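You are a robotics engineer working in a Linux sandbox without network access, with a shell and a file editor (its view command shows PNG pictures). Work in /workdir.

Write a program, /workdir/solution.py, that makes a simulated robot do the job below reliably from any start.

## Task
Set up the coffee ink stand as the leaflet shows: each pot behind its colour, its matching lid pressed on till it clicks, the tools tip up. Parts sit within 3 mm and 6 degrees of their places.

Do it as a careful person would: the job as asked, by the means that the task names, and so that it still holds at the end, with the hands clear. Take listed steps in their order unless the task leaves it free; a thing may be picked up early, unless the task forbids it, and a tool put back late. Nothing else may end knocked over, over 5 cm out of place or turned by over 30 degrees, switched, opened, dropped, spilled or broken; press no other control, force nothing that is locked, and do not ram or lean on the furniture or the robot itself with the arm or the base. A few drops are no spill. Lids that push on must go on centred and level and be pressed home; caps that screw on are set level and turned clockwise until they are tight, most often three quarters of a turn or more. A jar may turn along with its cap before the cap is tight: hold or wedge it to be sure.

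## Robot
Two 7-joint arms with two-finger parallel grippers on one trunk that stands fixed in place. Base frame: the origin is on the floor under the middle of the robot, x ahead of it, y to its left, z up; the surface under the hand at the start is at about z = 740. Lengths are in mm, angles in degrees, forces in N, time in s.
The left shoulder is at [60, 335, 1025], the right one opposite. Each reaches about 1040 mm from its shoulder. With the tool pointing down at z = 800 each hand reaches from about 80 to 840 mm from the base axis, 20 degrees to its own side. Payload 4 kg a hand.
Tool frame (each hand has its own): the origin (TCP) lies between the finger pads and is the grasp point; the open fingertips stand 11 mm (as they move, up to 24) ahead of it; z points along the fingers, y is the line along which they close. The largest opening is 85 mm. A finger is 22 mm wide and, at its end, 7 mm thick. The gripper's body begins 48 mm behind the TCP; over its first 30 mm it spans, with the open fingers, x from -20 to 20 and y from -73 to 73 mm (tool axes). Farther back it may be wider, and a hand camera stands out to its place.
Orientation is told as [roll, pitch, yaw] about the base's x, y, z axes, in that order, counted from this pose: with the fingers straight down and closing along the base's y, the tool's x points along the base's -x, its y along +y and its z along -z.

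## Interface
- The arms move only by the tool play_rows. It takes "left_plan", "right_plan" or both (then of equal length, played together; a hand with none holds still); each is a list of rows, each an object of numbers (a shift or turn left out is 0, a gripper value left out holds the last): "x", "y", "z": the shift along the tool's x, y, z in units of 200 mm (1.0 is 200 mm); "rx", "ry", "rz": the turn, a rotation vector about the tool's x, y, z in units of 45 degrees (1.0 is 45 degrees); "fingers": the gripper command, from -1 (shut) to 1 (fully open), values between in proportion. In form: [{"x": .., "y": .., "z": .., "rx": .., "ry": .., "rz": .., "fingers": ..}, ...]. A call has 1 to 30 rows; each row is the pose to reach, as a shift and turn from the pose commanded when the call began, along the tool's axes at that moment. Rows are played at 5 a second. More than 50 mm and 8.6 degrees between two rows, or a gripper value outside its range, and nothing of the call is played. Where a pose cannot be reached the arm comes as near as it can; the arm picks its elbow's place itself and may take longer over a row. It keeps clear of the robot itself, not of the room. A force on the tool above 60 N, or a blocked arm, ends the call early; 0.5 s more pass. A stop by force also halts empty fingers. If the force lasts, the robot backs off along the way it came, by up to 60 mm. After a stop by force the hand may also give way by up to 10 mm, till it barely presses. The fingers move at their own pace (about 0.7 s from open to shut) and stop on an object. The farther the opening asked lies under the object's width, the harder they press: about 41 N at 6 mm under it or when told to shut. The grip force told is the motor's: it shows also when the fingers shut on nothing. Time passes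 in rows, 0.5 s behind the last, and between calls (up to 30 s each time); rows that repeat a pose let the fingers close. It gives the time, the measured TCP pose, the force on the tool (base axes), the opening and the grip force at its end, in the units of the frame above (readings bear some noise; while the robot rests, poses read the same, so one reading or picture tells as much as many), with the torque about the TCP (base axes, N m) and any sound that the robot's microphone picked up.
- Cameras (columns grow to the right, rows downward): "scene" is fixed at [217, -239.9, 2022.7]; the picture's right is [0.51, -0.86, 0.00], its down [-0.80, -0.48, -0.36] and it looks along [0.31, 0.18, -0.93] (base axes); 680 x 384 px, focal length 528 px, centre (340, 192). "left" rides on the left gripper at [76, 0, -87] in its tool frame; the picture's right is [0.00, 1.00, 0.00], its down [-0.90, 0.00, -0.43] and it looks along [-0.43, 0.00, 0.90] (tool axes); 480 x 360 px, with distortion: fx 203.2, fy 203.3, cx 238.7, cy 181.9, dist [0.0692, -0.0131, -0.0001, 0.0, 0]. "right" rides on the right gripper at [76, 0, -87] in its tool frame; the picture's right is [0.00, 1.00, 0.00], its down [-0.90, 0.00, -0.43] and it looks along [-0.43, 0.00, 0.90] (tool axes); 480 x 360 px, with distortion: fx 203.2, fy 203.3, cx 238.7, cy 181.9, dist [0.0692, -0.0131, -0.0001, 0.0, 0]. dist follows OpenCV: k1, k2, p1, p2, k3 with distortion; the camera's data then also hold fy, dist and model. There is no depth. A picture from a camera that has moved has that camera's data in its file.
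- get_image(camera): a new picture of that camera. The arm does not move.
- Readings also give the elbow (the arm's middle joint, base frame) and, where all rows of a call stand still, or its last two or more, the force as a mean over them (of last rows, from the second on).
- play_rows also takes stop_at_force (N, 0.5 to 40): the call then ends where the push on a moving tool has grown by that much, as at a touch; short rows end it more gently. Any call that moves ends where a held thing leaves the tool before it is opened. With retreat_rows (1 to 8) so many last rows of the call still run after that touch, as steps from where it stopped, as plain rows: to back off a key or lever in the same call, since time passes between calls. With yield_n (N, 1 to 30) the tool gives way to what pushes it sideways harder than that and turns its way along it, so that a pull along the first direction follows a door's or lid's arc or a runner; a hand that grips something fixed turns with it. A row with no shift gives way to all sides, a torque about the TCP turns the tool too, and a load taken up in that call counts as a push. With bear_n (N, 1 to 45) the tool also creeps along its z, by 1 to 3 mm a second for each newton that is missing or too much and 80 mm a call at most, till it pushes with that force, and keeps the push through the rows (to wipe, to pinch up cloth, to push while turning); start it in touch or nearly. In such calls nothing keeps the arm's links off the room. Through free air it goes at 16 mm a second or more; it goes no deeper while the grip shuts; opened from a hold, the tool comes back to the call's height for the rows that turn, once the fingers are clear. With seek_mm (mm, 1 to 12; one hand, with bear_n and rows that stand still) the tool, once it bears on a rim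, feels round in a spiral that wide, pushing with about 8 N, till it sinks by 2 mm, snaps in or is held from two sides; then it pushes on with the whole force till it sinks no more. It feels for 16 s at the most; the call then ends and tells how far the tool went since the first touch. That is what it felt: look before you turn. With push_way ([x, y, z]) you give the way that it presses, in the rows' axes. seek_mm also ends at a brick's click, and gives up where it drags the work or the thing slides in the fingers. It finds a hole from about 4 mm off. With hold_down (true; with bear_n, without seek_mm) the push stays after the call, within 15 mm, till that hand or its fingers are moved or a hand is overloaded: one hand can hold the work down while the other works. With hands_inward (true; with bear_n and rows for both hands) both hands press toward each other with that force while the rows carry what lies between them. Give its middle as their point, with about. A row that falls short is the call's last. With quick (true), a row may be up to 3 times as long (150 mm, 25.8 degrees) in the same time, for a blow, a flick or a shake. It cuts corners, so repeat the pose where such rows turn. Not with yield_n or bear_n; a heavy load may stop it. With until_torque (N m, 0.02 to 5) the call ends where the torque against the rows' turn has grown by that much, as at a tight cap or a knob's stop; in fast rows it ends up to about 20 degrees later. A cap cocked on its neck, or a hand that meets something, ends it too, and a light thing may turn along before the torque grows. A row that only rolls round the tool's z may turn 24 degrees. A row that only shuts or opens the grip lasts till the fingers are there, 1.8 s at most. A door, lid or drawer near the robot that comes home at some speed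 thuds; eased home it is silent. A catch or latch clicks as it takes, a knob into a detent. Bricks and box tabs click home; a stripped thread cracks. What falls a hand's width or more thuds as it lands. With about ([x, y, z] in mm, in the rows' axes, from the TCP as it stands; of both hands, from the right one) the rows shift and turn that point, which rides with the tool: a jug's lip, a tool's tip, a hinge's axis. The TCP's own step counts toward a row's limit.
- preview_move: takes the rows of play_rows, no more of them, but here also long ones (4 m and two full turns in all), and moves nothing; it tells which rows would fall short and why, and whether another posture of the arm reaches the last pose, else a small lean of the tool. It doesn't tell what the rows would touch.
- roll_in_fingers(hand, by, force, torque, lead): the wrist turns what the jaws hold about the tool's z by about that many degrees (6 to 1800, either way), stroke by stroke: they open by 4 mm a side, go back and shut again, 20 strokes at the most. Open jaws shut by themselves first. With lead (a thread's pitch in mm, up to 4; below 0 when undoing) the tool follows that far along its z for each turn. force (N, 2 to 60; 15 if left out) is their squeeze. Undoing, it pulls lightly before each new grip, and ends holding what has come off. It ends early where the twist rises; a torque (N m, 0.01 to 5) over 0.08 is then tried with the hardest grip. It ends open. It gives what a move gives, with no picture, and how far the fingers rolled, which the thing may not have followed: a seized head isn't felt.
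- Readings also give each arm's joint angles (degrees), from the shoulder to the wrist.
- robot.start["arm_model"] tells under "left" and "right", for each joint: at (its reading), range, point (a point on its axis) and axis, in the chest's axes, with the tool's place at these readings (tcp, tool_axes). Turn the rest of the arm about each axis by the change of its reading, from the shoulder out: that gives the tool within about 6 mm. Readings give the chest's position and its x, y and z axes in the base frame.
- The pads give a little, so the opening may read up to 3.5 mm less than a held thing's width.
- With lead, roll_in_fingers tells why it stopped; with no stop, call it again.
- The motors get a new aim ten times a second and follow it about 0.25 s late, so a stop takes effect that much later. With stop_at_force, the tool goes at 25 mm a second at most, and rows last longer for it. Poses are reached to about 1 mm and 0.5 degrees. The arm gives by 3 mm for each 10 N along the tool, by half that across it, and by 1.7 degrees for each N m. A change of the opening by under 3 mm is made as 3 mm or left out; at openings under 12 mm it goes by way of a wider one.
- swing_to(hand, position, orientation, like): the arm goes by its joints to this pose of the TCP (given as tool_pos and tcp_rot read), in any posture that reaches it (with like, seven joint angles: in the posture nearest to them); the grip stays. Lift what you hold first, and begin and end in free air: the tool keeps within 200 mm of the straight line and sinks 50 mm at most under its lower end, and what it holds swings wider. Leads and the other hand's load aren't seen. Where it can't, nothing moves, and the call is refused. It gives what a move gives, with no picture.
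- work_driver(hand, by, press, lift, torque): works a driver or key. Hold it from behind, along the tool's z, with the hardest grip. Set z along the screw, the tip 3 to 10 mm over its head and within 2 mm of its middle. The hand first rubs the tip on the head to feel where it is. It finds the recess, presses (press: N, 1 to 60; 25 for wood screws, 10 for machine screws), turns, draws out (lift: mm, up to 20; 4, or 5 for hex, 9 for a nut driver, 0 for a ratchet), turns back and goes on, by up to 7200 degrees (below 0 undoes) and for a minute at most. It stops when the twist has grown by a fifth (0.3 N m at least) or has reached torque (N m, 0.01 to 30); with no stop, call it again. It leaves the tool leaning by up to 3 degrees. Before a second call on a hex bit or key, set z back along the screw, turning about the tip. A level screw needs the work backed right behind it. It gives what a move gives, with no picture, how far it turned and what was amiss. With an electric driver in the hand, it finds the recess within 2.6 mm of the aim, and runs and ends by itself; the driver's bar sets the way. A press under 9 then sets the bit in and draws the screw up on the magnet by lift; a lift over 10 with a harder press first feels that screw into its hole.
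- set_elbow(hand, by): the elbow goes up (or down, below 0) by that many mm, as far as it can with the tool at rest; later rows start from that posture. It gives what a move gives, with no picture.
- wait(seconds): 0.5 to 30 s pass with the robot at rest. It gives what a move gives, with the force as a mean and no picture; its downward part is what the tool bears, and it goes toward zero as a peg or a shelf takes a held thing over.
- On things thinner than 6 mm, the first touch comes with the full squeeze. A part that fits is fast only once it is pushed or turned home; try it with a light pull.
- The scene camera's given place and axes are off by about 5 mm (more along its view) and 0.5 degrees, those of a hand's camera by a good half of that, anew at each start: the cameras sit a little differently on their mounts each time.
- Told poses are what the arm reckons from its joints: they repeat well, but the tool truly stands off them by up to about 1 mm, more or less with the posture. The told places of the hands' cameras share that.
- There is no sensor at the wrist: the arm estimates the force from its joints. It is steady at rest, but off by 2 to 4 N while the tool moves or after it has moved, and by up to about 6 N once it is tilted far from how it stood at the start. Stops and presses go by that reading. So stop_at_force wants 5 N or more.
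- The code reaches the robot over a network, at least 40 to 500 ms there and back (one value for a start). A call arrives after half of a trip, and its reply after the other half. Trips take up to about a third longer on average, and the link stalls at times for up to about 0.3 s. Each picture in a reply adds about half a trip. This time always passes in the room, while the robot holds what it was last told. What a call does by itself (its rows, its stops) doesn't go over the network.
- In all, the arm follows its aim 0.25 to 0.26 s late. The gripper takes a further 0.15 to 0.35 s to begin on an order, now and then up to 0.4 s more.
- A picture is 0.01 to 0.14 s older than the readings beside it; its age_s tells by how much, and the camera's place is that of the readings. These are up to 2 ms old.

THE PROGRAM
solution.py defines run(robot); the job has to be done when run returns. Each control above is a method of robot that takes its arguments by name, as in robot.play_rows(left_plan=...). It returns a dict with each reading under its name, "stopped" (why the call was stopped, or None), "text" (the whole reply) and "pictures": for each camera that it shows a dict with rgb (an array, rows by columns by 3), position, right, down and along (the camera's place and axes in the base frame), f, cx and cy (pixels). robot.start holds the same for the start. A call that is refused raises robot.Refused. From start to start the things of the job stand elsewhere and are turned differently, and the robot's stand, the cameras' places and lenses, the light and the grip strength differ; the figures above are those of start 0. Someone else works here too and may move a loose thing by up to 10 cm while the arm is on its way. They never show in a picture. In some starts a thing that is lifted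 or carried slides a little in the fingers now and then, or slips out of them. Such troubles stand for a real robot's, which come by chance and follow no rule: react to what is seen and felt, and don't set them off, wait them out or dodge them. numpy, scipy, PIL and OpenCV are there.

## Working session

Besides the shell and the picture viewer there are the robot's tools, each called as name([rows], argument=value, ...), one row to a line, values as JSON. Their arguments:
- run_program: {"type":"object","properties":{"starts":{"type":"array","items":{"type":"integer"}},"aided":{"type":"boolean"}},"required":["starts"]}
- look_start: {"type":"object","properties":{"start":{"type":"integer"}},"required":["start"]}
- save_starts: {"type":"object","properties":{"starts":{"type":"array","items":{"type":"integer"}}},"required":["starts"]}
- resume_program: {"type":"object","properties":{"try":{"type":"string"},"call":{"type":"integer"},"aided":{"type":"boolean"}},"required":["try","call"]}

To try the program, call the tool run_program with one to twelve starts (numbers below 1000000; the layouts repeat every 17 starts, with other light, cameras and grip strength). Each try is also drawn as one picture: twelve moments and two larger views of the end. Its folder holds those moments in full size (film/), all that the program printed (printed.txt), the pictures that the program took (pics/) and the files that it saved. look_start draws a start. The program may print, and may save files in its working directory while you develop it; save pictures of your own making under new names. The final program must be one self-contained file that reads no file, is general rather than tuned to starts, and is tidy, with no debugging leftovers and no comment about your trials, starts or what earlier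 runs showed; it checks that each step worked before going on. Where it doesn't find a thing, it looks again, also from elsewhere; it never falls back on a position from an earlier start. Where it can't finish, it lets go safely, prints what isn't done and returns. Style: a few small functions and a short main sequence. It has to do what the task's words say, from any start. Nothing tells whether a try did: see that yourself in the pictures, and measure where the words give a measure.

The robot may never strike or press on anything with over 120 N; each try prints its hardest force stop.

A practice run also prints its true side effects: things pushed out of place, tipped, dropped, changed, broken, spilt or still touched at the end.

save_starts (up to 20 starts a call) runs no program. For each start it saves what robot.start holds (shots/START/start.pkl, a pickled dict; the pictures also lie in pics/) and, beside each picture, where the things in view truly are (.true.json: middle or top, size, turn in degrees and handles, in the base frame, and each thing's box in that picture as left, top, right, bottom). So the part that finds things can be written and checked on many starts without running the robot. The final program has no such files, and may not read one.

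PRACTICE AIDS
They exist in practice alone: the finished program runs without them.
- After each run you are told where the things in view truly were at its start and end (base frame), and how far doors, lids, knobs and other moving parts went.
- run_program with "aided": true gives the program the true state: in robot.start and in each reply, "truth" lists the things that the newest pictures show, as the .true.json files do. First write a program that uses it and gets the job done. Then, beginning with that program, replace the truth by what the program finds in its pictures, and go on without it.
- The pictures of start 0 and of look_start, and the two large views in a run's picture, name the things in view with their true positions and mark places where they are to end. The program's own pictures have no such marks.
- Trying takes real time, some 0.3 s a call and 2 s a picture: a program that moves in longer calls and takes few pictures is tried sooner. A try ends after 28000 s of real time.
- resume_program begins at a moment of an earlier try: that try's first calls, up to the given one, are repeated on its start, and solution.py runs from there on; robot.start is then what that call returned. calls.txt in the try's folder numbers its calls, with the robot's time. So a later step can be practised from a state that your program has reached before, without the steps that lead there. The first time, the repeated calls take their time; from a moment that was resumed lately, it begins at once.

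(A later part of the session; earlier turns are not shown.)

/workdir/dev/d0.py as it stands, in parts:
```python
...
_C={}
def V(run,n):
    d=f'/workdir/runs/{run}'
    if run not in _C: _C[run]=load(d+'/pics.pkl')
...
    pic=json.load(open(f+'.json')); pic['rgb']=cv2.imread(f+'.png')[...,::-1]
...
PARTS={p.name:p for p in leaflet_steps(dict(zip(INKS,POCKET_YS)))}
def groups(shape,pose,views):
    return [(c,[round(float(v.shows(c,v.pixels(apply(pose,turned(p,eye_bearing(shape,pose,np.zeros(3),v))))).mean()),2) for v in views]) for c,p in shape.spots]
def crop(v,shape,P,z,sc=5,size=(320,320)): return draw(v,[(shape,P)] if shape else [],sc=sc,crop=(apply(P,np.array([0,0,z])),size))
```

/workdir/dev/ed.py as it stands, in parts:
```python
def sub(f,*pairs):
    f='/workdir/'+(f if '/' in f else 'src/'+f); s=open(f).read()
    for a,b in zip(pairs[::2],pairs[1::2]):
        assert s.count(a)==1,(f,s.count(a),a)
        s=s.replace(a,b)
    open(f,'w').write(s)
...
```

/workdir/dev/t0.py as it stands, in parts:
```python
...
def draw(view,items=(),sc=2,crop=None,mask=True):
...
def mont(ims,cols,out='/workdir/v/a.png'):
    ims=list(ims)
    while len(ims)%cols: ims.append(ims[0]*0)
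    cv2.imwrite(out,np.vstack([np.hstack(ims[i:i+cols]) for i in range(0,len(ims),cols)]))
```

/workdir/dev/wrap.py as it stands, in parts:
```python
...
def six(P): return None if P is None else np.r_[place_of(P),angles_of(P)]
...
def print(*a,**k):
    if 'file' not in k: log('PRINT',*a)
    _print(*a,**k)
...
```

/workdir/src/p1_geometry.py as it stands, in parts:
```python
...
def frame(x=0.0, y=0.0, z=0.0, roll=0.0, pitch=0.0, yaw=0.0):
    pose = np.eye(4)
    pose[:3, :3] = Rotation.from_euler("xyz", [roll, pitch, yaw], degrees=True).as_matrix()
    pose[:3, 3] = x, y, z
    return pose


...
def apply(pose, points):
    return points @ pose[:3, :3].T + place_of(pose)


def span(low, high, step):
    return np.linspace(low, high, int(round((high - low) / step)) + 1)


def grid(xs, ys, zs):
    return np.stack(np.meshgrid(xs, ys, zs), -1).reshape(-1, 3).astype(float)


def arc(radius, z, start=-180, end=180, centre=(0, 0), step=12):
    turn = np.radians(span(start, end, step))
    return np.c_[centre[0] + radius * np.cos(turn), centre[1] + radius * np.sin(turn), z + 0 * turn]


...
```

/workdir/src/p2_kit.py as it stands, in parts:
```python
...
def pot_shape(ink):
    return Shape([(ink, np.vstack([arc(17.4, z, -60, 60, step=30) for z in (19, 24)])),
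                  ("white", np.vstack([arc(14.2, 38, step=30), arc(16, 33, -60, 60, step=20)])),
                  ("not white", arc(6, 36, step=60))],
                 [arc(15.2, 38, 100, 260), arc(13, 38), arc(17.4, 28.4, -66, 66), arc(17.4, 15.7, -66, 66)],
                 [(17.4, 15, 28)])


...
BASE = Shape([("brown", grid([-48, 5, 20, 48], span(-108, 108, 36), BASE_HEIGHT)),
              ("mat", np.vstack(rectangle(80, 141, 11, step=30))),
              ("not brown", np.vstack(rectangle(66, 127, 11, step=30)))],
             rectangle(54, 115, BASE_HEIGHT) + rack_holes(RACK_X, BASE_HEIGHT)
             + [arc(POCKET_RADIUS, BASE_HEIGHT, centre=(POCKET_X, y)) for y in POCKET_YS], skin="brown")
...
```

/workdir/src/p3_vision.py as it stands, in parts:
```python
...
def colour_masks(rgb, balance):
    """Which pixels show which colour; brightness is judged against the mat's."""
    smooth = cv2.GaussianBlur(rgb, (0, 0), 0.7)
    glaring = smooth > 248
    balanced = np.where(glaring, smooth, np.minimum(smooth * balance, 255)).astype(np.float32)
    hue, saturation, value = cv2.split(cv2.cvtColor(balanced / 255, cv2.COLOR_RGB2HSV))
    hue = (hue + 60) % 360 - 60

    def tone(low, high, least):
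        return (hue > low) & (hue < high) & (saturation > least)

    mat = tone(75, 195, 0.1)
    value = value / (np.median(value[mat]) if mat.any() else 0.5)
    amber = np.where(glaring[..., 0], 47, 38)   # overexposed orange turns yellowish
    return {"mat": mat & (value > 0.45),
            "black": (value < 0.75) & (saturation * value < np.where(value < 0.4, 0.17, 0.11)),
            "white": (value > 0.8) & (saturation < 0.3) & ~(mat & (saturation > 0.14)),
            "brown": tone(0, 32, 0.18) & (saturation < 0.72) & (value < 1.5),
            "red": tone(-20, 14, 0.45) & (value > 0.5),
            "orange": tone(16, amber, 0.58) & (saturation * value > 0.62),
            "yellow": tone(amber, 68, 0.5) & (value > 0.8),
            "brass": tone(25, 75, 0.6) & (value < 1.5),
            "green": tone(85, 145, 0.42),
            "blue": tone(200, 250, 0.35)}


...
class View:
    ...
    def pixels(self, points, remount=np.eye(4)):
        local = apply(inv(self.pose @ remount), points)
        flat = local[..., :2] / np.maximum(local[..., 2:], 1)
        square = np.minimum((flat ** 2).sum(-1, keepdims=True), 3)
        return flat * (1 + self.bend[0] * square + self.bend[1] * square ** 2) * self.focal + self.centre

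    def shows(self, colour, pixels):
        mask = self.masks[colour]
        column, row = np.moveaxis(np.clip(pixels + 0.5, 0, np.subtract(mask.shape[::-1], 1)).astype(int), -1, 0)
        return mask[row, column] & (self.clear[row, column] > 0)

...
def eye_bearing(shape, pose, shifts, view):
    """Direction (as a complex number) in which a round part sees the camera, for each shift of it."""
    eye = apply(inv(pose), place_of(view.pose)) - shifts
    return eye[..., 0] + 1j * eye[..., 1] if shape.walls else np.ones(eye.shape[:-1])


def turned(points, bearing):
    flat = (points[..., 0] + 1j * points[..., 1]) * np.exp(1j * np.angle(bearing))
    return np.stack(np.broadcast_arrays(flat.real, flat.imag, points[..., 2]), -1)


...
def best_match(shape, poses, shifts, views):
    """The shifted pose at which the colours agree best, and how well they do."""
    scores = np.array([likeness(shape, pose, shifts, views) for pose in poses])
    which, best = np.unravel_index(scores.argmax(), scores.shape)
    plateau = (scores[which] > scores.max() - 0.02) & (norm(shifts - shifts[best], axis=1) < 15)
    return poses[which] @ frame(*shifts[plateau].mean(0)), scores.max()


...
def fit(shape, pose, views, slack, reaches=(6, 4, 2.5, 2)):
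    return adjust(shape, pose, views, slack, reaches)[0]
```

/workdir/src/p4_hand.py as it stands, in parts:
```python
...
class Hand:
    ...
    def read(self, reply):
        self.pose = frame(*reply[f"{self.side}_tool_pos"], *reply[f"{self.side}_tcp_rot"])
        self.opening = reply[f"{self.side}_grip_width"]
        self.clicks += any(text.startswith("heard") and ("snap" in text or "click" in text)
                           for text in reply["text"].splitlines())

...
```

```bash
cd /workdir; cat dev/build.sh dev/wrap.py dev/ed.py dev/summ.py dev/sec.sh dev/d0.py dev/d1.py
```

```text
#!/bin/bash
cd /workdir
cat src/p[1-9]_*.py > solution.py
if [ "$1" != clean ]; then cat dev/wrap.py $1 >> solution.py; fi
python3 -m py_compile solution.py && wc -l solution.py


# ======== development wrapper: logging only
import pickle, traceback, functools
np.set_printoptions(suppress=True,precision=1,linewidth=200)
_LOG=open('log.txt','w'); _S=dict(n=0,t=0,truth={},held=None,rel=None,part=None,hands=None,pics={},recs=[])
def log(*a): print(f"[{_S['n']} {_S['t']:.0f}s]",*a,file=_LOG,flush=True)
def six(P): return None if P is None else np.r_[place_of(P),angles_of(P)]
class _Spy:
    def __init__(s,r): s.r=r; s.start=r.start; s.Refused=r.Refused
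    def __getattr__(s,name):
        def call(**kw):
            _S['n']+=1
            try: r=getattr(s.r,name)(**kw)
            except s.Refused as e: log('REFUSED',name,str(e)[:200]); raise
            _S['t']=r.get('t',_S['t']); _S['last']=r
            if r.get('truth'): _S['truth']=r['truth']
            if name!='get_image':
                side=kw.get('hand') or ('left' if 'left_plan' in kw else 'right')
                ex=[l[:150] for l in r['text'].split('\n') if l and not l.startswith(('t:','left_','right_','chest','left joints','right joints')) and 'as was asked' not in l]
                if ex: log('  msg',side,r.get(side+'_tool_pos'),ex)
                if _S['held'] and r.get('truth') and side+'_tool_pos' in r:
                    H=frame(*r[side+'_tool_pos'],*r[side+'_tcp_rot']); c=[t for t in r['truth'] if _S['held'] in t['name'].split()[-1]]
                    if c:
                        t=min(c,key=lambda t:norm(t['centre']-place_of(H)))
                        Y=frame(*place_of(H),yaw=angles_of(H)[2])
                        rel=np.r_[apply(inv(Y),np.array(t['centre'])),t['tilt'],r[side+'_grip_width']]
                        if _S['rel'] is None: _S['rel']=rel; _S['t0']=r['t']
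                        if abs(rel-_S['rel']).max()>2.2: log('  SLIP',_S['held'],f"{r['t']-_S['t0']:.1f}s after grip, at",place_of(H),'change',rel-_S['rel'],'now',t['centre'],t['tilt'],t['yaw'],'touch' if 'stop_at_force' in kw else ''); _S['rel']=rel
            return r
        return call
def _after(name,fn,owner=None):
    old=getattr(owner,name) if owner else globals()[name]
    @functools.wraps(old)
    def new(*a,**k):
        r=old(*a,**k); fn(r,*a,**k); return r
    setattr(owner,name,new) if owner else globals().__setitem__(name,new)
def _before(name,fn,owner=None):
    old=getattr(owner,name) if owner else globals()[name]
    def new(*a,**k):
        fn(*a,**k); return old(*a,**k)
    setattr(owner,name,new) if owner else globals().__setitem__(name,new)
def _tr(part,P):
    c=[t for t in _S['truth'] if part.name.split()[-1]==t['name'].split()[-1]]
    if not c: return ''
    t=min(c,key=lambda t:norm(t['centre']-place_of(P))); return f"true-this {np.r_[t['centre'][:2],t['foot_top_z'][0]]-place_of(P)} tilt {t['tilt']}"
def _look(v,h):
    v.n=_S['n']; _S['pics'][v.n]=dict(side=h.side,mount=h.mount,balance=h.balance,pose=h.pose,opening=h.opening,base=h.base,truth=_S['truth'],part=_S['part'])
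_after('look',_look,Hand)
def _bm(r,shape,poses,shifts,views): _S['bm']=r; len(views)==1 and len(shifts)>5000 and log('  match',six(r[0])[[0,1,2,5]],round(r[1],2))
_after('best_match',_bm)
def _me(r,shape,pose,views,least=0):
    log('  confirm',r,[v.n for v in views],'score',round(_S['bm'][1],2),place_of(pose),[round(float(agreement(shape,pose,v)),2) for v in views])
_after('confirmed',_me)
_after('calibrate',lambda r,h:log('calib',h.side,six(h.base),six(h.mount),h.balance*100))
_after('read_labels',lambda r,h:log('labels',r))
def _in(hands,part,done): _S['part']=part.name; _S['hands']=hands; log('==',part.name)
_before('install',_in)
def _pk(r,h,part,*a): log('  picked',h.side,six(h.pose@r),'w',h.opening,'f',_S['last'].get(h.side+'_finger_force'),_tr(part,h.pose@r)); _S['held']=part.name.split()[-1]; _S['rel']=None; _S['hold0']=r
_after('pick',_pk)
def _fi(h,opening,**k):
    if opening>0: _S['held']=None
_before('fingers',_fi,Hand)
_after('regauge',lambda r,h,part,hold,v:log('  hold',six(inv(_S['hold0'])@r),round(agreement(part.shape.between(0,part.kind.held_top),h.pose@r,v),2)))
def _ins(h,part,hold,seat): _S['pics'][max(_S['pics'])].update(seat=seat,hold=hold); _S['seat']=seat; _S['hold']=hold; log('  seat shift',six(inv(h.base@part.seat)@seat))
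_before('insert',_ins)
def _ri(r,h,height,**k):
    if k.get('touch') and height<0: log('  down',k['touch'],r,place_of(inv(_S['seat'])@h.pose@_S['hold']) if _S['held'] else place_of(h.pose),'F',_S['last'][h.side+'_force'])
_after('rise',_ri,Hand)
_after('sits_right',lambda r,part,o:_S.__setitem__('off',o))
_after('inspect',lambda r,h,part:log('  SEAT',part.name,six(_S['off']) if r[1] else None,r[0],_tr(part,h.base@part.seat)))
_run=run
_print=print
def print(*a,**k):
    if 'file' not in k: log('PRINT',*a)
    _print(*a,**k)
def run(robot):
    try: _run(_Spy(robot))
    except Exception: log(traceback.format_exc()); _print(traceback.format_exc()[-100:])
    log('end'); pickle.dump(_S['pics'],open('pics.pkl','wb'))
def sub(f,*pairs):
    f='/workdir/'+(f if '/' in f else 'src/'+f); s=open(f).read()
    for a,b in zip(pairs[::2],pairs[1::2]):
        assert s.count(a)==1,(f,s.count(a),a)
        s=s.replace(a,b)
    open(f,'w').write(s)
def cut(f,start,end,new):
    f='/workdir/'+(f if '/' in f else 'src/'+f); s=open(f).read()
    i=s.index(start); j=s.index(end,i+1) if end else len(s)
    open(f,'w').write(s[:i]+new+s[j:])
import sys,re,glob
for d in sorted(glob.glob(f'/workdir/runs/{sys.argv[1]}*'),key=lambda d:int(d.split('start')[-1])):
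    L=open(d+'/log.txt').read().split('\n'); part=''; out=[]; downs={}; ok=set()
    for l in L:
        if '== ' in l: part=l.split('== ')[1]
        if '  down 7' in l: downs[part]=downs.get(part,0)+1
        if 'SEAT' in l and ' True' in l: ok.add(part)
        if 'SEAT fork' in l and 'None' not in l: downs['forklooks']=downs.get('forklooks',0)+1; continue
        if any(k in l for k in ('PRINT','SLIP','REFUSED','Error','Trouble:','confirm False')) or ('SEAT' in l and ' True' not in l) or ('msg' in l and "['heard: snap']" not in l): out.append(f'   {part}: '+re.sub(r'\s+',' ',l)[:165])
    print(d.split('/')[-1],'seated',len(ok),L[-2][:20],{k:v for k,v in downs.items() if v>1})
    n=int(sys.argv[2]) if len(sys.argv)>2 else 6
    for o in out[:n]: print(o)
    if len(out)>n: print('   ...',len(out))
#!/bin/bash
# sec.sh run part [exclude-regex]
awk -v p="== $2" '/== /{f=(index($0,p)>0)} f' /workdir/runs/$1/log.txt | grep -v "${3:-match\|confirm}" | tr -s ' ' | cut -c1-150
exec(open('/workdir/dev/t0.py').read())
import json,types
for f in sorted(glob.glob('/workdir/src/p[4-9]_*.py')): exec(compile(open(f).read(),f,'exec'))
_C={}
def V(run,n):
    d=f'/workdir/runs/{run}'
    if run not in _C: _C[run]=load(d+'/pics.pkl')
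    e=_C[run][n]; f=sorted(glob.glob(d+'/pics/*.png'),key=lambda f:int(f.split('/')[-1].split('_')[0]))[3+list(_C[run]).index(n)][:-4]
    pic=json.load(open(f+'.json')); pic['rgb']=cv2.imread(f+'.png')[...,::-1]
    v=View(pic,types.SimpleNamespace(**e)); v.e=e; v.n=n; return v
PARTS={p.name:p for p in leaflet_steps(dict(zip(INKS,POCKET_YS)))}
def groups(shape,pose,views):
    return [(c,[round(float(v.shows(c,v.pixels(apply(pose,turned(p,eye_bearing(shape,pose,np.zeros(3),v))))).mean()),2) for v in views]) for c,p in shape.spots]
def crop(v,shape,P,z,sc=5,size=(320,320)): return draw(v,[(shape,P)] if shape else [],sc=sc,crop=(apply(P,np.array([0,0,z])),size))
exec(open('d0.py').read())
ims=[]
for run,ns,name in (('013_start8',(560,562),'pen'),('013_start14',(564,566),'brush')):
    vs=[V(run,n) for n in ns]; p=PARTS[name]; B=vs[0].e['base']
    B2=fit(BASE,B,vs,[2,2,1,0,0,.5],(4,3,2)); print(six(inv(B)@B2))
    ims+=[crop(v,p.shape.between(68,999),B2@p.seat,115,sc=3.5,size=(300,400)) for v in vs]
run='013_start14'; V(run,3); ns=[n for n,e in _C[run].items() if e['part']=='rail' and e['opening']<35]
for n in ns[2:5:2]:
    v=V(run,n); ims.append(cv2.resize(draw(v,[(BASE,v.e['base'])],sc=2)[:,180:720],(300,400),interpolation=cv2.INTER_AREA))
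mont(ims,6)
```

```bash
cd /workdir; python3 dev/summ.py 015 14; cat dev/t0.py
```

```text
015_start1 seated 7 [407 454s] end {}
   yellow lid: [329 364s] PRINT yellow lid: the right arm is held up; looking again
   yellow lid: [334 370s] confirm False [332, 334] score 1.0 [542.3 82.3 778.6] [0.69, 0.88]
   yellow lid: [338 373s] confirm False [336, 338] score 1.0 [541.7 82.2 780.4] [0.67, 0.67]
   yellow lid: [338 373s] SEAT yellow lid None False true-this [ 1. -53.6 0.3] tilt 0
   yellow lid: [346 383s] PRINT yellow lid: the right arm is held up; looking again
   yellow lid: [351 388s] confirm False [349, 351] score 1.0 [542.4 82. 785.2] [0.53, 0.47]
   yellow lid: [355 392s] confirm False [353, 355] score 1.0 [542.3 82.2 779.9] [0.71, 0.69]
   yellow lid: [355 392s] SEAT yellow lid None False true-this [ 1. -53.6 0.3] tilt 0
   yellow lid: [366 406s] PRINT yellow lid: the right arm is held up; looking again
   yellow lid: [371 412s] confirm False [369, 371] score 1.0 [542.4 82.1 785.8] [0.55, 0.49]
   yellow lid: [375 415s] confirm False [373, 375] score 1.0 [542.2 82.3 779.8] [0.67, 0.71]
   yellow lid: [375 415s] SEAT yellow lid None False true-this [ 1. -53.6 0.3] tilt 0
   yellow lid: [388 432s] PRINT yellow lid: the right arm is held up; looking again
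   yellow lid: [393 438s] SEAT yellow lid [ 0.7 0.5 -9. -0.2 -0.1 0. ] False true-this [ 1. -53.6 0.3] tilt 0
   ... 19
015_start3 seated 11 [665 884s] end {'right post': 4, 'pen': 4}
   orange pot: [106 145s] confirm False [106] score 0.87 [515.9 54.2 748.6] [0.2]
   orange pot: [106 145s] PRINT orange pot: the orange pot is no longer where it was; looking again
   orange pot: [111 151s] confirm False [109, 111] score 0.87 [ 539.8 -122.4 758.5] [0.44, 0.42]
   orange pot: [115 155s] confirm False [113, 115] score 0.87 [ 539.9 -122.3 755. ] [0.54, 0.62]
   orange pot: [115 155s] SEAT orange pot None False true-this [ 1.1 -55.8 0.5] tilt 0
   right post: [439 578s] PRINT right post: the left arm is held up; looking again
   right post: [444 584s] confirm False [442, 444] score 1.0 [ 601.6 -240.6 761.2] [0.58, 0.42]
   right post: [448 589s] confirm False [446, 448] score 1.0 [ 601.6 -243.3 760.6] [0.46, 0.4]
   right post: [448 589s] SEAT right post None False true-this [ 95.7 211.5 -7.5] tilt 0
   pen: [608 809s] SLIP pen 13.5s after grip, at [ 600.1 -199.3 935.3] change [ 1.4 -0.4 0.3 5. 0. ] now [603.0, -198.0, 899.0] 6 -93.0 touch
   pen: [614 816s] SLIP pen 20.6s after grip, at [ 600.4 -199.5 935.2] change [0.7 0.2 1.1 4. 0. ] now [604.0, -198.0, 900.0] 10 -94.0 touch
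   pen: [621 824s] SLIP pen 29.0s after grip, at [ 598.3 -198.7 932.7] change [ 1.1 -0.8 0.5 4. 0. ] now [603.0, -198.0, 898.0] 14 -94.0 touch
   pen: [627 834s] SLIP pen 38.6s after grip, at [ 601.8 -198.1 865.7] change [0.5 0.4 0. 5. 0. ] now [607.0, -197.0, 831.0] 19 -94.0 touch
   pen: [634 842s] confirm False [632, 634] score 0.91 [ 600.1 -198.9 759.2] [0.21, 0.28]
   ... 17
015_start4 seated 14 [665 876s] end {'forklooks': 4}
   orange lid: [308 387s] PRINT orange lid: the right arm is held up; looking again
015_start6 seated 11 [728 883s] end {'yellow lid': 2, 'pen': 6}
   yellow pot: [147 180s] confirm False [147] score 0.95 [614.2 269.5 748.7] [0.33]
   yellow pot: [147 180s] PRINT yellow pot: the yellow pot is no longer where it was; looking again
   yellow pot: [152 186s] confirm False [150, 152] score 0.95 [540.1 82.3 759.5] [0.47, 0.38]
   yellow pot: [156 190s] confirm False [154, 156] score 0.95 [539.2 81.8 756.2] [0.57, 0.48]
   yellow pot: [156 190s] SEAT yellow pot None False true-this [ 1.6 -54.1 0.4] tilt 0
   yellow lid: [363 437s] PRINT yellow lid: the right arm is held up; looking again
   yellow lid: [368 443s] confirm False [366, 368] score 1.0 [541.6 80.6 786.1] [0.55, 0.61]
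   yellow lid: [372 447s] confirm False [370, 372] score 1.0 [541.3 80.7 787. ] [0.51, 0.53]
   yellow lid: [372 447s] SEAT yellow lid None False true-this [ 1.3 -52.8 -0. ] tilt 0
   pen: [591 720s] SEAT pen [ 2.5 0.6 1.2 -0.2 0.7 0. ] False true-this [1. 2.6 0. ] tilt 0
   pen: [621 756s] SEAT pen [ 2.7 0.4 1. -0.3 0.7 -0. ] False true-this [1. 2.6 0. ] tilt 0
   pen: [659 803s] PRINT pen: the right arm is held up; looking again
   pen: [664 808s] SEAT pen [ 2.6 0.5 0.3 -0.3 0.6 0. ] False true-this [1. 2.6 0. ] tilt 0
   pen: [697 846s] SEAT pen [ 3. -0.3 1.1 -0. 0.8 0. ] False true-this [1. 1.6 0. ] tilt 0
   ... 16
015_start7 seated 2 [141 164s] end {}
   orange pot: <run_path>.Trouble: the orange pot was not found
015_start9 seated 2 [156 219s] end {'red pot': 3}
   orange pot: <run_path>.Trouble: the orange pot was not found
import pickle,glob,time,sys
for f in ('p1_geometry','p2_kit','p3_vision'): exec(compile(open(f'/workdir/src/{f}.py').read(),f,'exec'))
np.set_printoptions(precision=2,suppress=True,linewidth=180)
def load(f): return pickle.load(open(f,'rb'))
def mk(d,mount=np.eye(4)):
    H=np.eye(4); H[:3,:3]=d['R']@np.diag([-1,1,-1.]); H[:3,3]=d['p']
    v=View(d['pic'],mount,H,d['w']); v.truth=d['truth']; v.H=H; return v
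def six(P): return np.r_[place_of(P),angles_of(P)]
def draw(view,items=(),sc=2,crop=None,mask=True):
    im=view.rgb.astype(np.uint8)[...,::-1].copy()
    im=cv2.resize(im,None,fx=sc,fy=sc,interpolation=cv2.INTER_CUBIC)
    if mask:
        c,_=cv2.findContours(cv2.resize(view.masks['clear'].astype(np.uint8),None,fx=sc,fy=sc),cv2.RETR_LIST,cv2.CHAIN_APPROX_NONE); cv2.drawContours(im,c,-1,(255,255,0))
    for sh,P in items:
        pts,found,_=sighted_edges(sh,P,view,2.5); px=view.pixels(apply(P,pts))
        for a,b in zip(px,found):
            cv2.circle(im,tuple(((a+.5)*sc).astype(int).tolist()),1,(255,0,255) if norm(a-b)<1.3 else (255,128,0),-1)
    if crop is not None:
        c=(view.pixels(np.array(crop[0],float))+.5)*sc; im=cv2.getRectSubPix(im,crop[1],tuple(map(float,c.round())))
    return im[::-1,::-1].copy()
def mont(ims,cols,out='/workdir/v/a.png'):
    ims=list(ims)
    while len(ims)%cols: ims.append(ims[0]*0)
    cv2.imwrite(out,np.vstack([np.hstack(ims[i:i+cols]) for i in range(0,len(ims),cols)]))
```

```bash
cd /workdir; dev/sec.sh 015_start1 "yellow lid" xxx | head -70; ls runs/015_start1; head -5 runs/015_start1/calls.txt
```

```text
[316 348s] == yellow lid
[318 351s] match [ 537.5 -272.4 748.4 0.2] 1.0
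[322 354s] confirm True [320, 322] score 1.0 [ 535.4 -271. 748.4] [1.0, 0.96]
[328 360s] confirm True [328] score 1.0 [ 535.5 -270.9 748.4] [0.98]
[329 364s] PRINT yellow lid: the right arm is held up; looking again
[334 370s] confirm False [332, 334] score 1.0 [542.3 82.3 778.6] [0.69, 0.88]
[338 373s] confirm False [336, 338] score 1.0 [541.7 82.2 780.4] [0.67, 0.67]
[338 373s] SEAT yellow lid None False true-this [ 1. -53.6 0.3] tilt 0
[340 376s] match [ 537.5 -272.4 748.4 0.2] 1.0
[344 380s] confirm True [342, 344] score 1.0 [ 535.5 -271.1 748.4] [1.0, 0.96]
[346 383s] PRINT yellow lid: the right arm is held up; looking again
[351 388s] confirm False [349, 351] score 1.0 [542.4 82. 785.2] [0.53, 0.47]
[355 392s] confirm False [353, 355] score 1.0 [542.3 82.2 779.9] [0.71, 0.69]
[355 392s] SEAT yellow lid None False true-this [ 1. -53.6 0.3] tilt 0
[357 395s] match [ 537.5 -272.4 748.4 0.2] 1.0
[361 398s] confirm True [359, 361] score 1.0 [ 535.4 -271.1 748.4] [1.0, 0.96]
[365 402s] confirm True [365] score 1.0 [ 535.7 -271. 748.4] [1.0]
[366 406s] PRINT yellow lid: the right arm is held up; looking again
[371 412s] confirm False [369, 371] score 1.0 [542.4 82.1 785.8] [0.55, 0.49]
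[375 415s] confirm False [373, 375] score 1.0 [542.2 82.3 779.8] [0.67, 0.71]
[375 415s] SEAT yellow lid None False true-this [ 1. -53.6 0.3] tilt 0
[377 418s] match [ 537.5 -273.9 748.4 0.2] 1.0
[381 422s] confirm True [379, 381] score 1.0 [ 535.5 -271. 748.4] [1.0, 0.92]
[387 428s] confirm True [387] score 1.0 [ 535.6 -270.9 748.4] [1.0]
[388 432s] PRINT yellow lid: the right arm is held up; looking again
[393 438s] confirm True [391, 393] score 1.0 [542.1 82.1 779. ] [0.73, 0.86]
[393 438s] SEAT yellow lid [ 0.7 0.5 -9. -0.2 -0.1 0. ] False true-this [ 1. -53.6 0.3] tilt 0
[397 442s] confirm True [397] score 1.0 [542.1 82.2 777.9] [0.82]
[398 445s] PRINT yellow lid: something is in the right hand's way; looking again
[403 450s] confirm False [401, 403] score 1.0 [542.3 82.2 778.7] [0.67, 0.73]
[407 454s] confirm False [405, 407] score 1.0 [542.1 82.1 779.8] [0.69, 0.69]
[407 454s] SEAT yellow lid None False true-this [ 1. -53.6 0.3] tilt 0
[407 454s] Traceback (most recent call last):
 File "solution.py", line 879, in run
 try: _run(_Spy(robot))
 ~~~~^^^^^^^^^^^^^
 File "solution.py", line 798, in run
 install(hands, part, done)
 ~~~~~~~^^^^^^^^^^^^^^^^^^^
 File "solution.py", line 842, in new
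 fn(*a,**k); return old(*a,**k)
 ~~~^^^^^^^^
 File "solution.py", line 785, in install
 raise Trouble(f"the {part.name} could not be put in its place")
<run_path>.Trouble: the yellow lid could not be put in its place

[407 454s] end
calls.txt
film
film.png
log.txt
pics
pics.pkl
printed.txt
solution.py
1 1.7 s swing_to
2 3.3 s swing_to
3 3.4 s get_image
4 4.8 s get_image
5 8.2 s play_rows
```

```bash
cd /workdir; sed -n 320,332p runs/015_start1/calls.txt; sed -n 343,348p runs/015_start1/calls.txt; cat > solution.py <<'E'
def run(robot):
    s=robot.start
    print(s['text'])
    for k in range(3):
        r=robot.wait(seconds=0.5)
        print({k:r[k] for k in ('right_tool_pos','right_tcp_rot','right_force','right_joint angles')})
    robot.get_image(camera='scene')
E
```

```text
320 352.7 s get_image
321 354.1 s play_rows
322 354.2 s get_image
323 355.7 s play_rows
324 357.2 s play_rows
325 358.2 s play_rows
326 359.2 s play_rows
327 360.1 s play_rows
328 360.2 s get_image
329 363.9 s play_rows
330 365.7 s play_rows
331 368.2 s play_rows
332 368.3 s get_image
343 379.5 s play_rows
344 379.6 s get_image
345 381.1 s play_rows
346 382.6 s play_rows
347 384.2 s play_rows
348 386.6 s play_rows
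```

resume_program(try="015_start1", call=329, aided=true)

```text
start 1: the program ran to its end; ended at 367 s after 4 calls; force stops 0; side effects: none; picture: runs/016_start1/film.png
truly, at the start (base frame, mm): pale coffee ink pot middle [615.0, 270.0, 768.0], turned -90.0 degrees; light coffee ink pot middle [549.0, 190.0, 768.0], turned 165.0 degrees; strong coffee ink pot middle [535.0, 270.0, 768.0], turned -90.0 degrees; dark coffee ink pot middle [630.0, 209.0, 768.0], turned -56.0 degrees; rail post middle [695.0, 180.0, 784.0], turned -90.0 degrees; rail post middle [695.0, 120.0, 784.0], turned -90.0 degrees; tool rail middle [760.0, 150.0, 762.0], turned -90.0 degrees; inking fork middle [695.0, -190.0, 825.0], turned -90.0 degrees; wash brush middle [695.0, -120.0, 828.0], turned -90.0 degrees; dip pen middle [695.0, -60.0, 826.0], turned -90.0 degrees; pot lid middle [535.0, -270.0, 755.0], turned -90.0 degrees; pot lid middle [615.0, -270.0, 755.0], turned -90.0 degrees; pot lid middle [615.0, -190.0, 755.0], turned -90.0 degrees; pot lid middle [535.0, -190.0, 755.0], turned -90.0 degrees; ink stand base middle [565.0, 0.0, 760.0], turned -90.0 degrees; ink stand project board middle [635.0, 0.0, 764.0], turned -90.0 degrees
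truly, at the end (base frame, mm): pale coffee ink pot middle [542.0, 83.0, 776.0], turned -90.0 degrees; light coffee ink pot middle [542.0, 28.0, 776.0], turned 165.0 degrees; strong coffee ink pot middle [542.0, -28.0, 776.0], turned -90.0 degrees; dark coffee ink pot middle [542.0, -83.0, 776.0], turned -60.0 degrees; rail post middle [695.0, 180.0, 784.0], turned -90.0 degrees; rail post middle [695.0, 120.0, 784.0], turned -90.0 degrees; tool rail middle [760.0, 150.0, 762.0], turned -90.0 degrees; inking fork middle [695.0, -190.0, 825.0], turned -90.0 degrees; wash brush middle [695.0, -120.0, 828.0], turned -90.0 degrees; dip pen middle [695.0, -60.0, 826.0], turned -90.0 degrees; pot lid middle [535.0, -270.0, 755.0], turned -90.0 degrees; pot lid middle [542.0, 28.0, 794.0], turned -89.0 degrees; pot lid middle [542.0, -28.0, 794.0], turned -90.0 degrees; pot lid middle [542.0, -82.0, 795.0], turned -89.0 degrees; ink stand base middle [566.0, 0.0, 760.0], turned -90.0 degrees; ink stand project board middle [635.0, 0.0, 764.0], turned -90.0 degrees
t: 363.9
left_tool_pos: [444.8, 369.8, 963.1]
left_tcp_rot: [0.0, -20.0, -0.1]
left_force: [1.4, 0.8, -0.6]
left_ft_torque: [-0.25, -0.02, 0.15]
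left_grip_width: 85.2
left_finger_force: 0.1
left_joint angles: [-58.0, 9.4, -55.2, 121.7, 11.2, 33.3, 176.3]
left_elbow: [86.9, 388.0, 1441.0]
right_tool_pos: [536.7, -267.1, 770.6]
right_tcp_rot: [0.8, -8.8, 0.7]
right_force: [-1.0, -0.7, 0.2]
right_ft_torque: [0.15, -0.1, 0.03]
right_grip_width: 59.2
right_finger_force: 0.0
right_joint angles: [-12.1, 44.6, -29.5, 108.1, 45.4, 29.6, 132.8]
right_elbow: [346.0, -396.9, 1326.2]
right joints allow a turn about the tool's z of: [360.0, -60.0]
chest position: [-0.0, -0.0, 1024.8]
chest axes: [[1.0, 0.0, 0.0], [0.0, 1.0, 0.0], [0.0, 0.0, 1.0]]
{'right_tool_pos': [536.8, -267.2, 771.0], 'right_tcp_rot': [0.8, -8.9, 0.6], 'right_force': [-0.9, -0.7, 0.3], 'right_joint angles': [-12.1, 44.6, -29.5, 108.1, 45.4, 29.6, 132.8]}
{'right_tool_pos': [536.8, -267.2, 770.8], 'right_tcp_rot': [0.8, -8.9, 0.6], 'right_force': [-0.9, -0.7, 0.3], 'right_joint angles': [-12.1, 44.6, -29.5, 108.1, 45.3, 29.6, 132.8]}
{'right_tool_pos': [536.8, -267.2, 770.9], 'right_tcp_rot': [0.8, -8.9, 0.6], 'right_force': [-0.9, -0.6, 0.2], 'right_joint angles': [-12.1, 44.6, -29.5, 108.1, 45.4, 29.6, 132.8]}
```

```bash
cd /workdir/dev; cat > d2.py <<'E'
exec(open('d0.py').read())
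ims=[]
for run in ('015_start7','015_start9'):
    V(run,3); ns=[n for n,e in _C[run].items() if e['part']=='orange pot']
    p=PARTS['orange pot']
    for n in ns[:2]:
        v=V(run,n); t=[t for t in v.e['truth'] if 'light' in t['name']]
        if not t: print(run,n,'none'); continue
        P=frame(*t[0]['centre'][:2],749)
        P,s=best_match(PARTS['yellow pot'].shape,[P],grid(span(-4,4,1),span(-4,4,1),0),[v])
        print(run,n,v.e['balance'],groups(p.shape,P,[v]),s)
        px=v.pixels(apply(P,turned(p.shape.spots[0][1],eye_bearing(p.shape,P,np.zeros(3),v)))).round().astype(int)
        print(v.rgb[px[:,1],px[:,0]].astype(int).tolist(), np.median(v.rgb[v.masks['mat']],axis=0))
        ims.append(crop(v,None,P,20,sc=4,size=(300,300)) if 0 else cv2.resize(v.rgb.astype(np.uint8)[::-1,::-1,::-1],None,fx=1,fy=1))
mont(ims,2)
E
sed -i "s/view.masks\['clear'\]/view.clear/" t0.py; python3 d2.py
```

```text
015_start7 104 [1.   1.01 0.99] [('orange', [0.6]), ('white', [1.0]), ('not white', [1.0])] 0.0
[[123, 85, 56], [141, 78, 34], [134, 72, 31], [124, 67, 28], [117, 82, 54], [134, 107, 84], [141, 84, 46], [144, 78, 35], [134, 73, 33], [130, 98, 75]] [112. 145. 128.]
015_start7 106 [1.   1.01 0.99] [('orange', [0.5]), ('white', [1.0]), ('not white', [1.0])] 0.0
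[[126, 88, 59], [143, 81, 39], [141, 77, 34], [141, 80, 39], [130, 91, 59], [137, 109, 83], [151, 98, 64], [152, 81, 35], [146, 80, 37], [150, 112, 86]] [114. 146. 129.]
015_start9 115 [0.95 1.   1.05] [('orange', [0.6]), ('white', [1.0]), ('not white', [1.0])] 0.0
[[101, 78, 50], [106, 62, 27], [126, 64, 21], [129, 70, 26], [132, 75, 33], [96, 73, 46], [120, 62, 22], [135, 66, 18], [142, 74, 26], [147, 110, 80]] [100. 126. 106.]
015_start9 117 [0.95 1.   1.05] [('orange', [0.5]), ('white', [1.0]), ('not white', [1.0])] 0.0
[[92, 80, 55], [112, 72, 37], [139, 73, 25], [144, 80, 33], [149, 92, 48], [98, 74, 49], [121, 68, 29], [147, 75, 24], [158, 84, 33], [166, 125, 93]] [103. 131. 110.]
```

View /workdir/v/a.png

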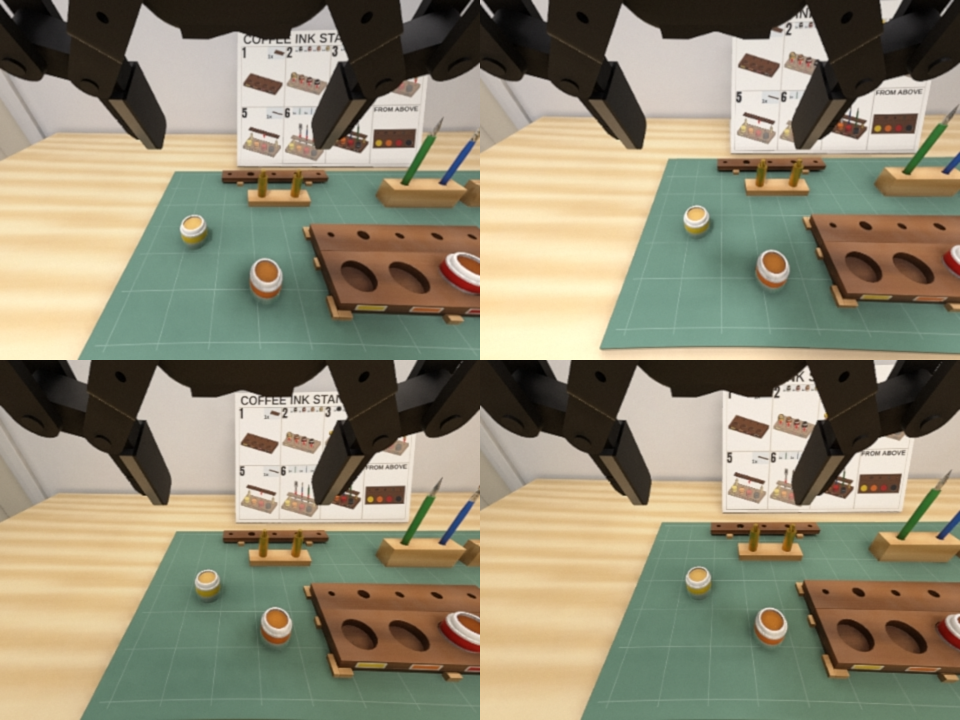

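```bash
cd /workdir; dev/sec.sh 015_start7 "orange pot" xxx | head -14;  dev/sec.sh 015_start9 "orange pot" xxx | head -14
```

```text
[102 122s] == orange pot
[104 124s] match [536.3 92.1 748.2 0.2] 0.71
[110 129s] match [ 340.8 -113.1 747.7 0.2] 0.0
[113 134s] match [ 340.1 -545.1 747.7 -0.2] 0.0
[115 136s] match [ 340.1 -545.1 747.7 -0.2] 0.0
[118 140s] match [536.3 89.1 748.2 0.2] 0.87
[124 145s] match [ 340.8 -113.1 747.7 0.2] 0.0
[126 148s] match [534.8 89.9 748.2 0.2] 0.66
[128 150s] match [536.3 89.1 748.2 0.2] 0.79
[135 157s] match [ 340.1 -545.1 747.7 -0.2] 0.0
[137 160s] match [ 340.1 -545.1 747.7 -0.2] 0.0
[139 162s] match [ 340.1 -545.1 747.7 -0.2] 0.0
[141 164s] match [ 340.1 -545.1 747.7 -0.2] 0.0
[141 164s] Traceback (most recent call last):
[113 162s] == orange pot
[115 165s] match [548.7 76.6 750. -0.2] 0.79
[121 172s] match [ 340. -112.5 749. -0.2] 0.0
[124 177s] match [ 339.3 -545.2 747.5 -0.1] 0.0
[126 180s] match [ 339.3 -545.2 747.5 -0.1] 0.0
[129 184s] match [547.2 76.6 750. -0.2] 0.86
[135 192s] match [ 340. -112.5 749. -0.2] 0.0
[137 195s] match [548.7 76.6 750. -0.2] 0.79
[143 202s] match [548.7 76.6 750. -0.2] 0.89
[150 211s] match [ 339.3 -545.2 747.5 -0.1] 0.0
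[152 214s] match [ 339.3 -545.2 747.5 -0.1] 0.0
[154 217s] match [ 339.3 -545.2 747.5 -0.1] 0.0
[156 219s] match [ 339.3 -545.2 747.5 -0.1] 0.0
[156 219s] Traceback (most recent call last):
```

```bash
cd /workdir/dev; cat > d3.py <<'E'
exec(open('d0.py').read())
import os
NM={'black':'dark','red':'strong','orange':'light','yellow':'pale'}
def hsv(v):
    smooth = cv2.GaussianBlur(v.rgb, (0, 0), 0.7); glaring = smooth > 248
    b = np.where(glaring, smooth, np.minimum(smooth * v.e['balance'], 255)).astype(np.float32)
    h,s,val = cv2.split(cv2.cvtColor(b / 255, cv2.COLOR_RGB2HSV)); h=(h+60)%360-60
    return np.dstack([h,s,val/np.median(val[v.masks['mat']])])
def at(v,H,pts):
    px=v.pixels(pts); ok=v.shows('anything',px); px=px[ok].round().astype(int); return H[px[:,1],px[:,0]]
for run in sorted(os.listdir('../runs')):
    if not os.path.exists(f'../runs/{run}/pics.pkl') or run<'011': continue
    try: V(run,3)
    except Exception as e: print(run,'x'); continue
    ns=[n for n,e in _C[run].items() if e['part']=='orange pot'][:3]
    for n in ns[::2]:
        v=V(run,n); t=[t for t in v.e['truth'] if 'light' in t['name']]
        if not t: continue
        p=PARTS['orange pot']; P=frame(*t[0]['centre'][:2],v.e['base'][2,3]); P=fit(p.shape,P,[v],[3,3,0,0,0,0])
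        H=hsv(v); b=eye_bearing(p.shape,P,np.zeros(3),v)
        band=at(v,H,apply(P,turned(np.vstack([arc(17.4, z, -45, 45, step=15) for z in (20,22, 24)]),b)))
        br=at(v,H,apply(v.e['base'],BASE.spots[0][1]))
        f=lambda a:' '.join('%.2f/%.2f/%.2f'%tuple(np.percentile(a[:,k],[10,50,90])) if k else '%.0f/%.0f/%.0f'%tuple(np.percentile(a[:,k],[10,50,90])) for k in range(3))
        print(run,n,'band',f(band),'| brown',f(br) if len(br) else '')
E
python3 d3.py
```

```text
012_start14 x
012_start8 x
013_start1 114 band 25/27/29 0.78/0.86/0.90 0.81/1.50/1.95 | brown 25/27/27 0.48/0.52/0.57 1.00/1.27/1.43
013_start1 118 band 27/29/30 0.75/0.82/0.87 1.43/1.82/1.94 | brown 25/25/27 0.48/0.53/0.57 0.92/1.16/1.34
013_start14 104 band 25/26/26 0.71/0.81/0.85 0.97/1.08/1.16 | brown 24/25/26 0.48/0.52/0.56 0.91/0.98/1.13
013_start14 108 band 24/25/25 0.72/0.79/0.84 1.04/1.14/1.18 | brown 23/25/26 0.46/0.52/0.56 0.82/0.98/1.08
013_start3 118 band 25/26/28 0.70/0.79/0.84 0.93/1.35/1.50 | brown 24/25/26 0.49/0.52/0.56 0.96/1.09/1.19
013_start3 122 band 25/25/26 0.72/0.79/0.84 1.22/1.40/1.51 | brown 22/25/26 0.46/0.51/0.56 0.89/1.03/1.13
013_start8 132 band 25/26/26 0.67/0.77/0.83 0.92/1.23/1.41 | brown 24/25/27 0.47/0.50/0.55 0.89/1.00/1.09
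013_start8 136 band 25/26/26 0.68/0.75/0.80 1.25/1.35/1.45 | brown 24/24/26 0.45/0.50/0.54 0.85/0.98/1.08
014_start1 x
015_start1 103 band 24/27/29 0.77/0.85/0.88 0.83/1.46/1.97 | brown 24/26/27 0.48/0.53/0.59 1.03/1.26/1.41
015_start1 107 band 27/28/31 0.76/0.83/0.86 1.31/1.87/1.93 | brown 23/25/27 0.47/0.52/0.57 0.94/1.20/1.36
015_start3 99 band 25/26/27 0.70/0.78/0.82 0.99/1.34/1.47 | brown 25/25/27 0.47/0.50/0.54 0.94/1.10/1.18
015_start3 103 band 26/26/26 0.73/0.80/0.84 1.21/1.39/1.48 | brown 24/25/26 0.45/0.51/0.56 0.88/1.03/1.13
015_start4 110 band 24/25/26 0.72/0.81/0.84 0.83/1.10/1.27 | brown 23/24/25 0.46/0.51/0.55 0.91/1.05/1.16
015_start4 114 band 24/25/25 0.71/0.79/0.84 1.12/1.23/1.29 | brown 22/24/25 0.45/0.51/0.54 0.83/0.99/1.08
015_start6 103 band 23/23/24 0.69/0.81/0.86 0.99/1.13/1.18 | brown 22/23/25 0.50/0.54/0.57 0.91/1.03/1.14
015_start6 107 band 23/23/24 0.69/0.77/0.84 1.03/1.19/1.28 | brown 22/23/24 0.47/0.53/0.57 0.84/1.00/1.10
015_start7 104 band 24/25/25 0.64/0.77/0.81 0.88/0.97/1.02 | brown 23/24/25 0.48/0.52/0.55 0.89/0.99/1.12
015_start7 108 band 24/25/27 0.58/0.69/0.76 0.70/0.90/1.07 | brown 23/24/25 0.45/0.50/0.53 0.76/0.95/1.06
015_start9 115 band 25/26/27 0.71/0.78/0.84 0.86/0.97/1.07 | brown 25/26/27 0.48/0.52/0.56 0.95/1.05/1.18
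015_start9 119 band 25/26/27 0.61/0.73/0.79 0.77/0.99/1.07 | brown 24/25/26 0.46/0.50/0.54 0.81/0.97/1.07
```

```bash
cd /workdir/dev; python3 - <<'E'
from ed import *
sub('p3_vision.py','tone(16, amber, 0.58) & (saturation * value > 0.62)','tone(16, amber, 0.59) & (value > 0.6)')
sub('p2_kit.py','arc(17.4, z, -60, 60, step=30) for z in (19, 24)','arc(17.4, z, -40, 40, step=20) for z in (20, 24)')
E
cat > d2.py <<'E'
exec(open('d0.py').read())
ims=[]
for run,n,name,P in (('015_start3',106,'orange pot',frame(515.9,54.2,748.6)),('015_start6',147,'yellow pot',frame(614.2,269.5,748.7))):
    v=V(run,n); print(six(v.e['pose']),v.e['opening'])
    ims.append(draw(v,[(PARTS[name].shape,P)],sc=1))
mont(ims,2)
E
python3 d2.py; sed -n 102,108p ../runs/015_start3/calls.txt;  sed -n 143,149p ../runs/015_start6/calls.txt
```

```text
[511.39  53.78 856.49   0.12 -15.11   0.18] 57.1
[609.09 270.12 790.86   0.14 -15.08  -0.01] 57.3
102 141.8 s play_rows
103 142.1 s get_image
104 143.6 s play_rows
105 145.4 s play_rows
106 145.7 s get_image
107 147.4 s play_rows
108 149.0 s play_rows
143 177.0 s play_rows
144 178.1 s play_rows
145 179.2 s play_rows
146 180.2 s play_rows
147 180.4 s get_image
148 182.4 s play_rows
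149 184.1 s play_rows
```

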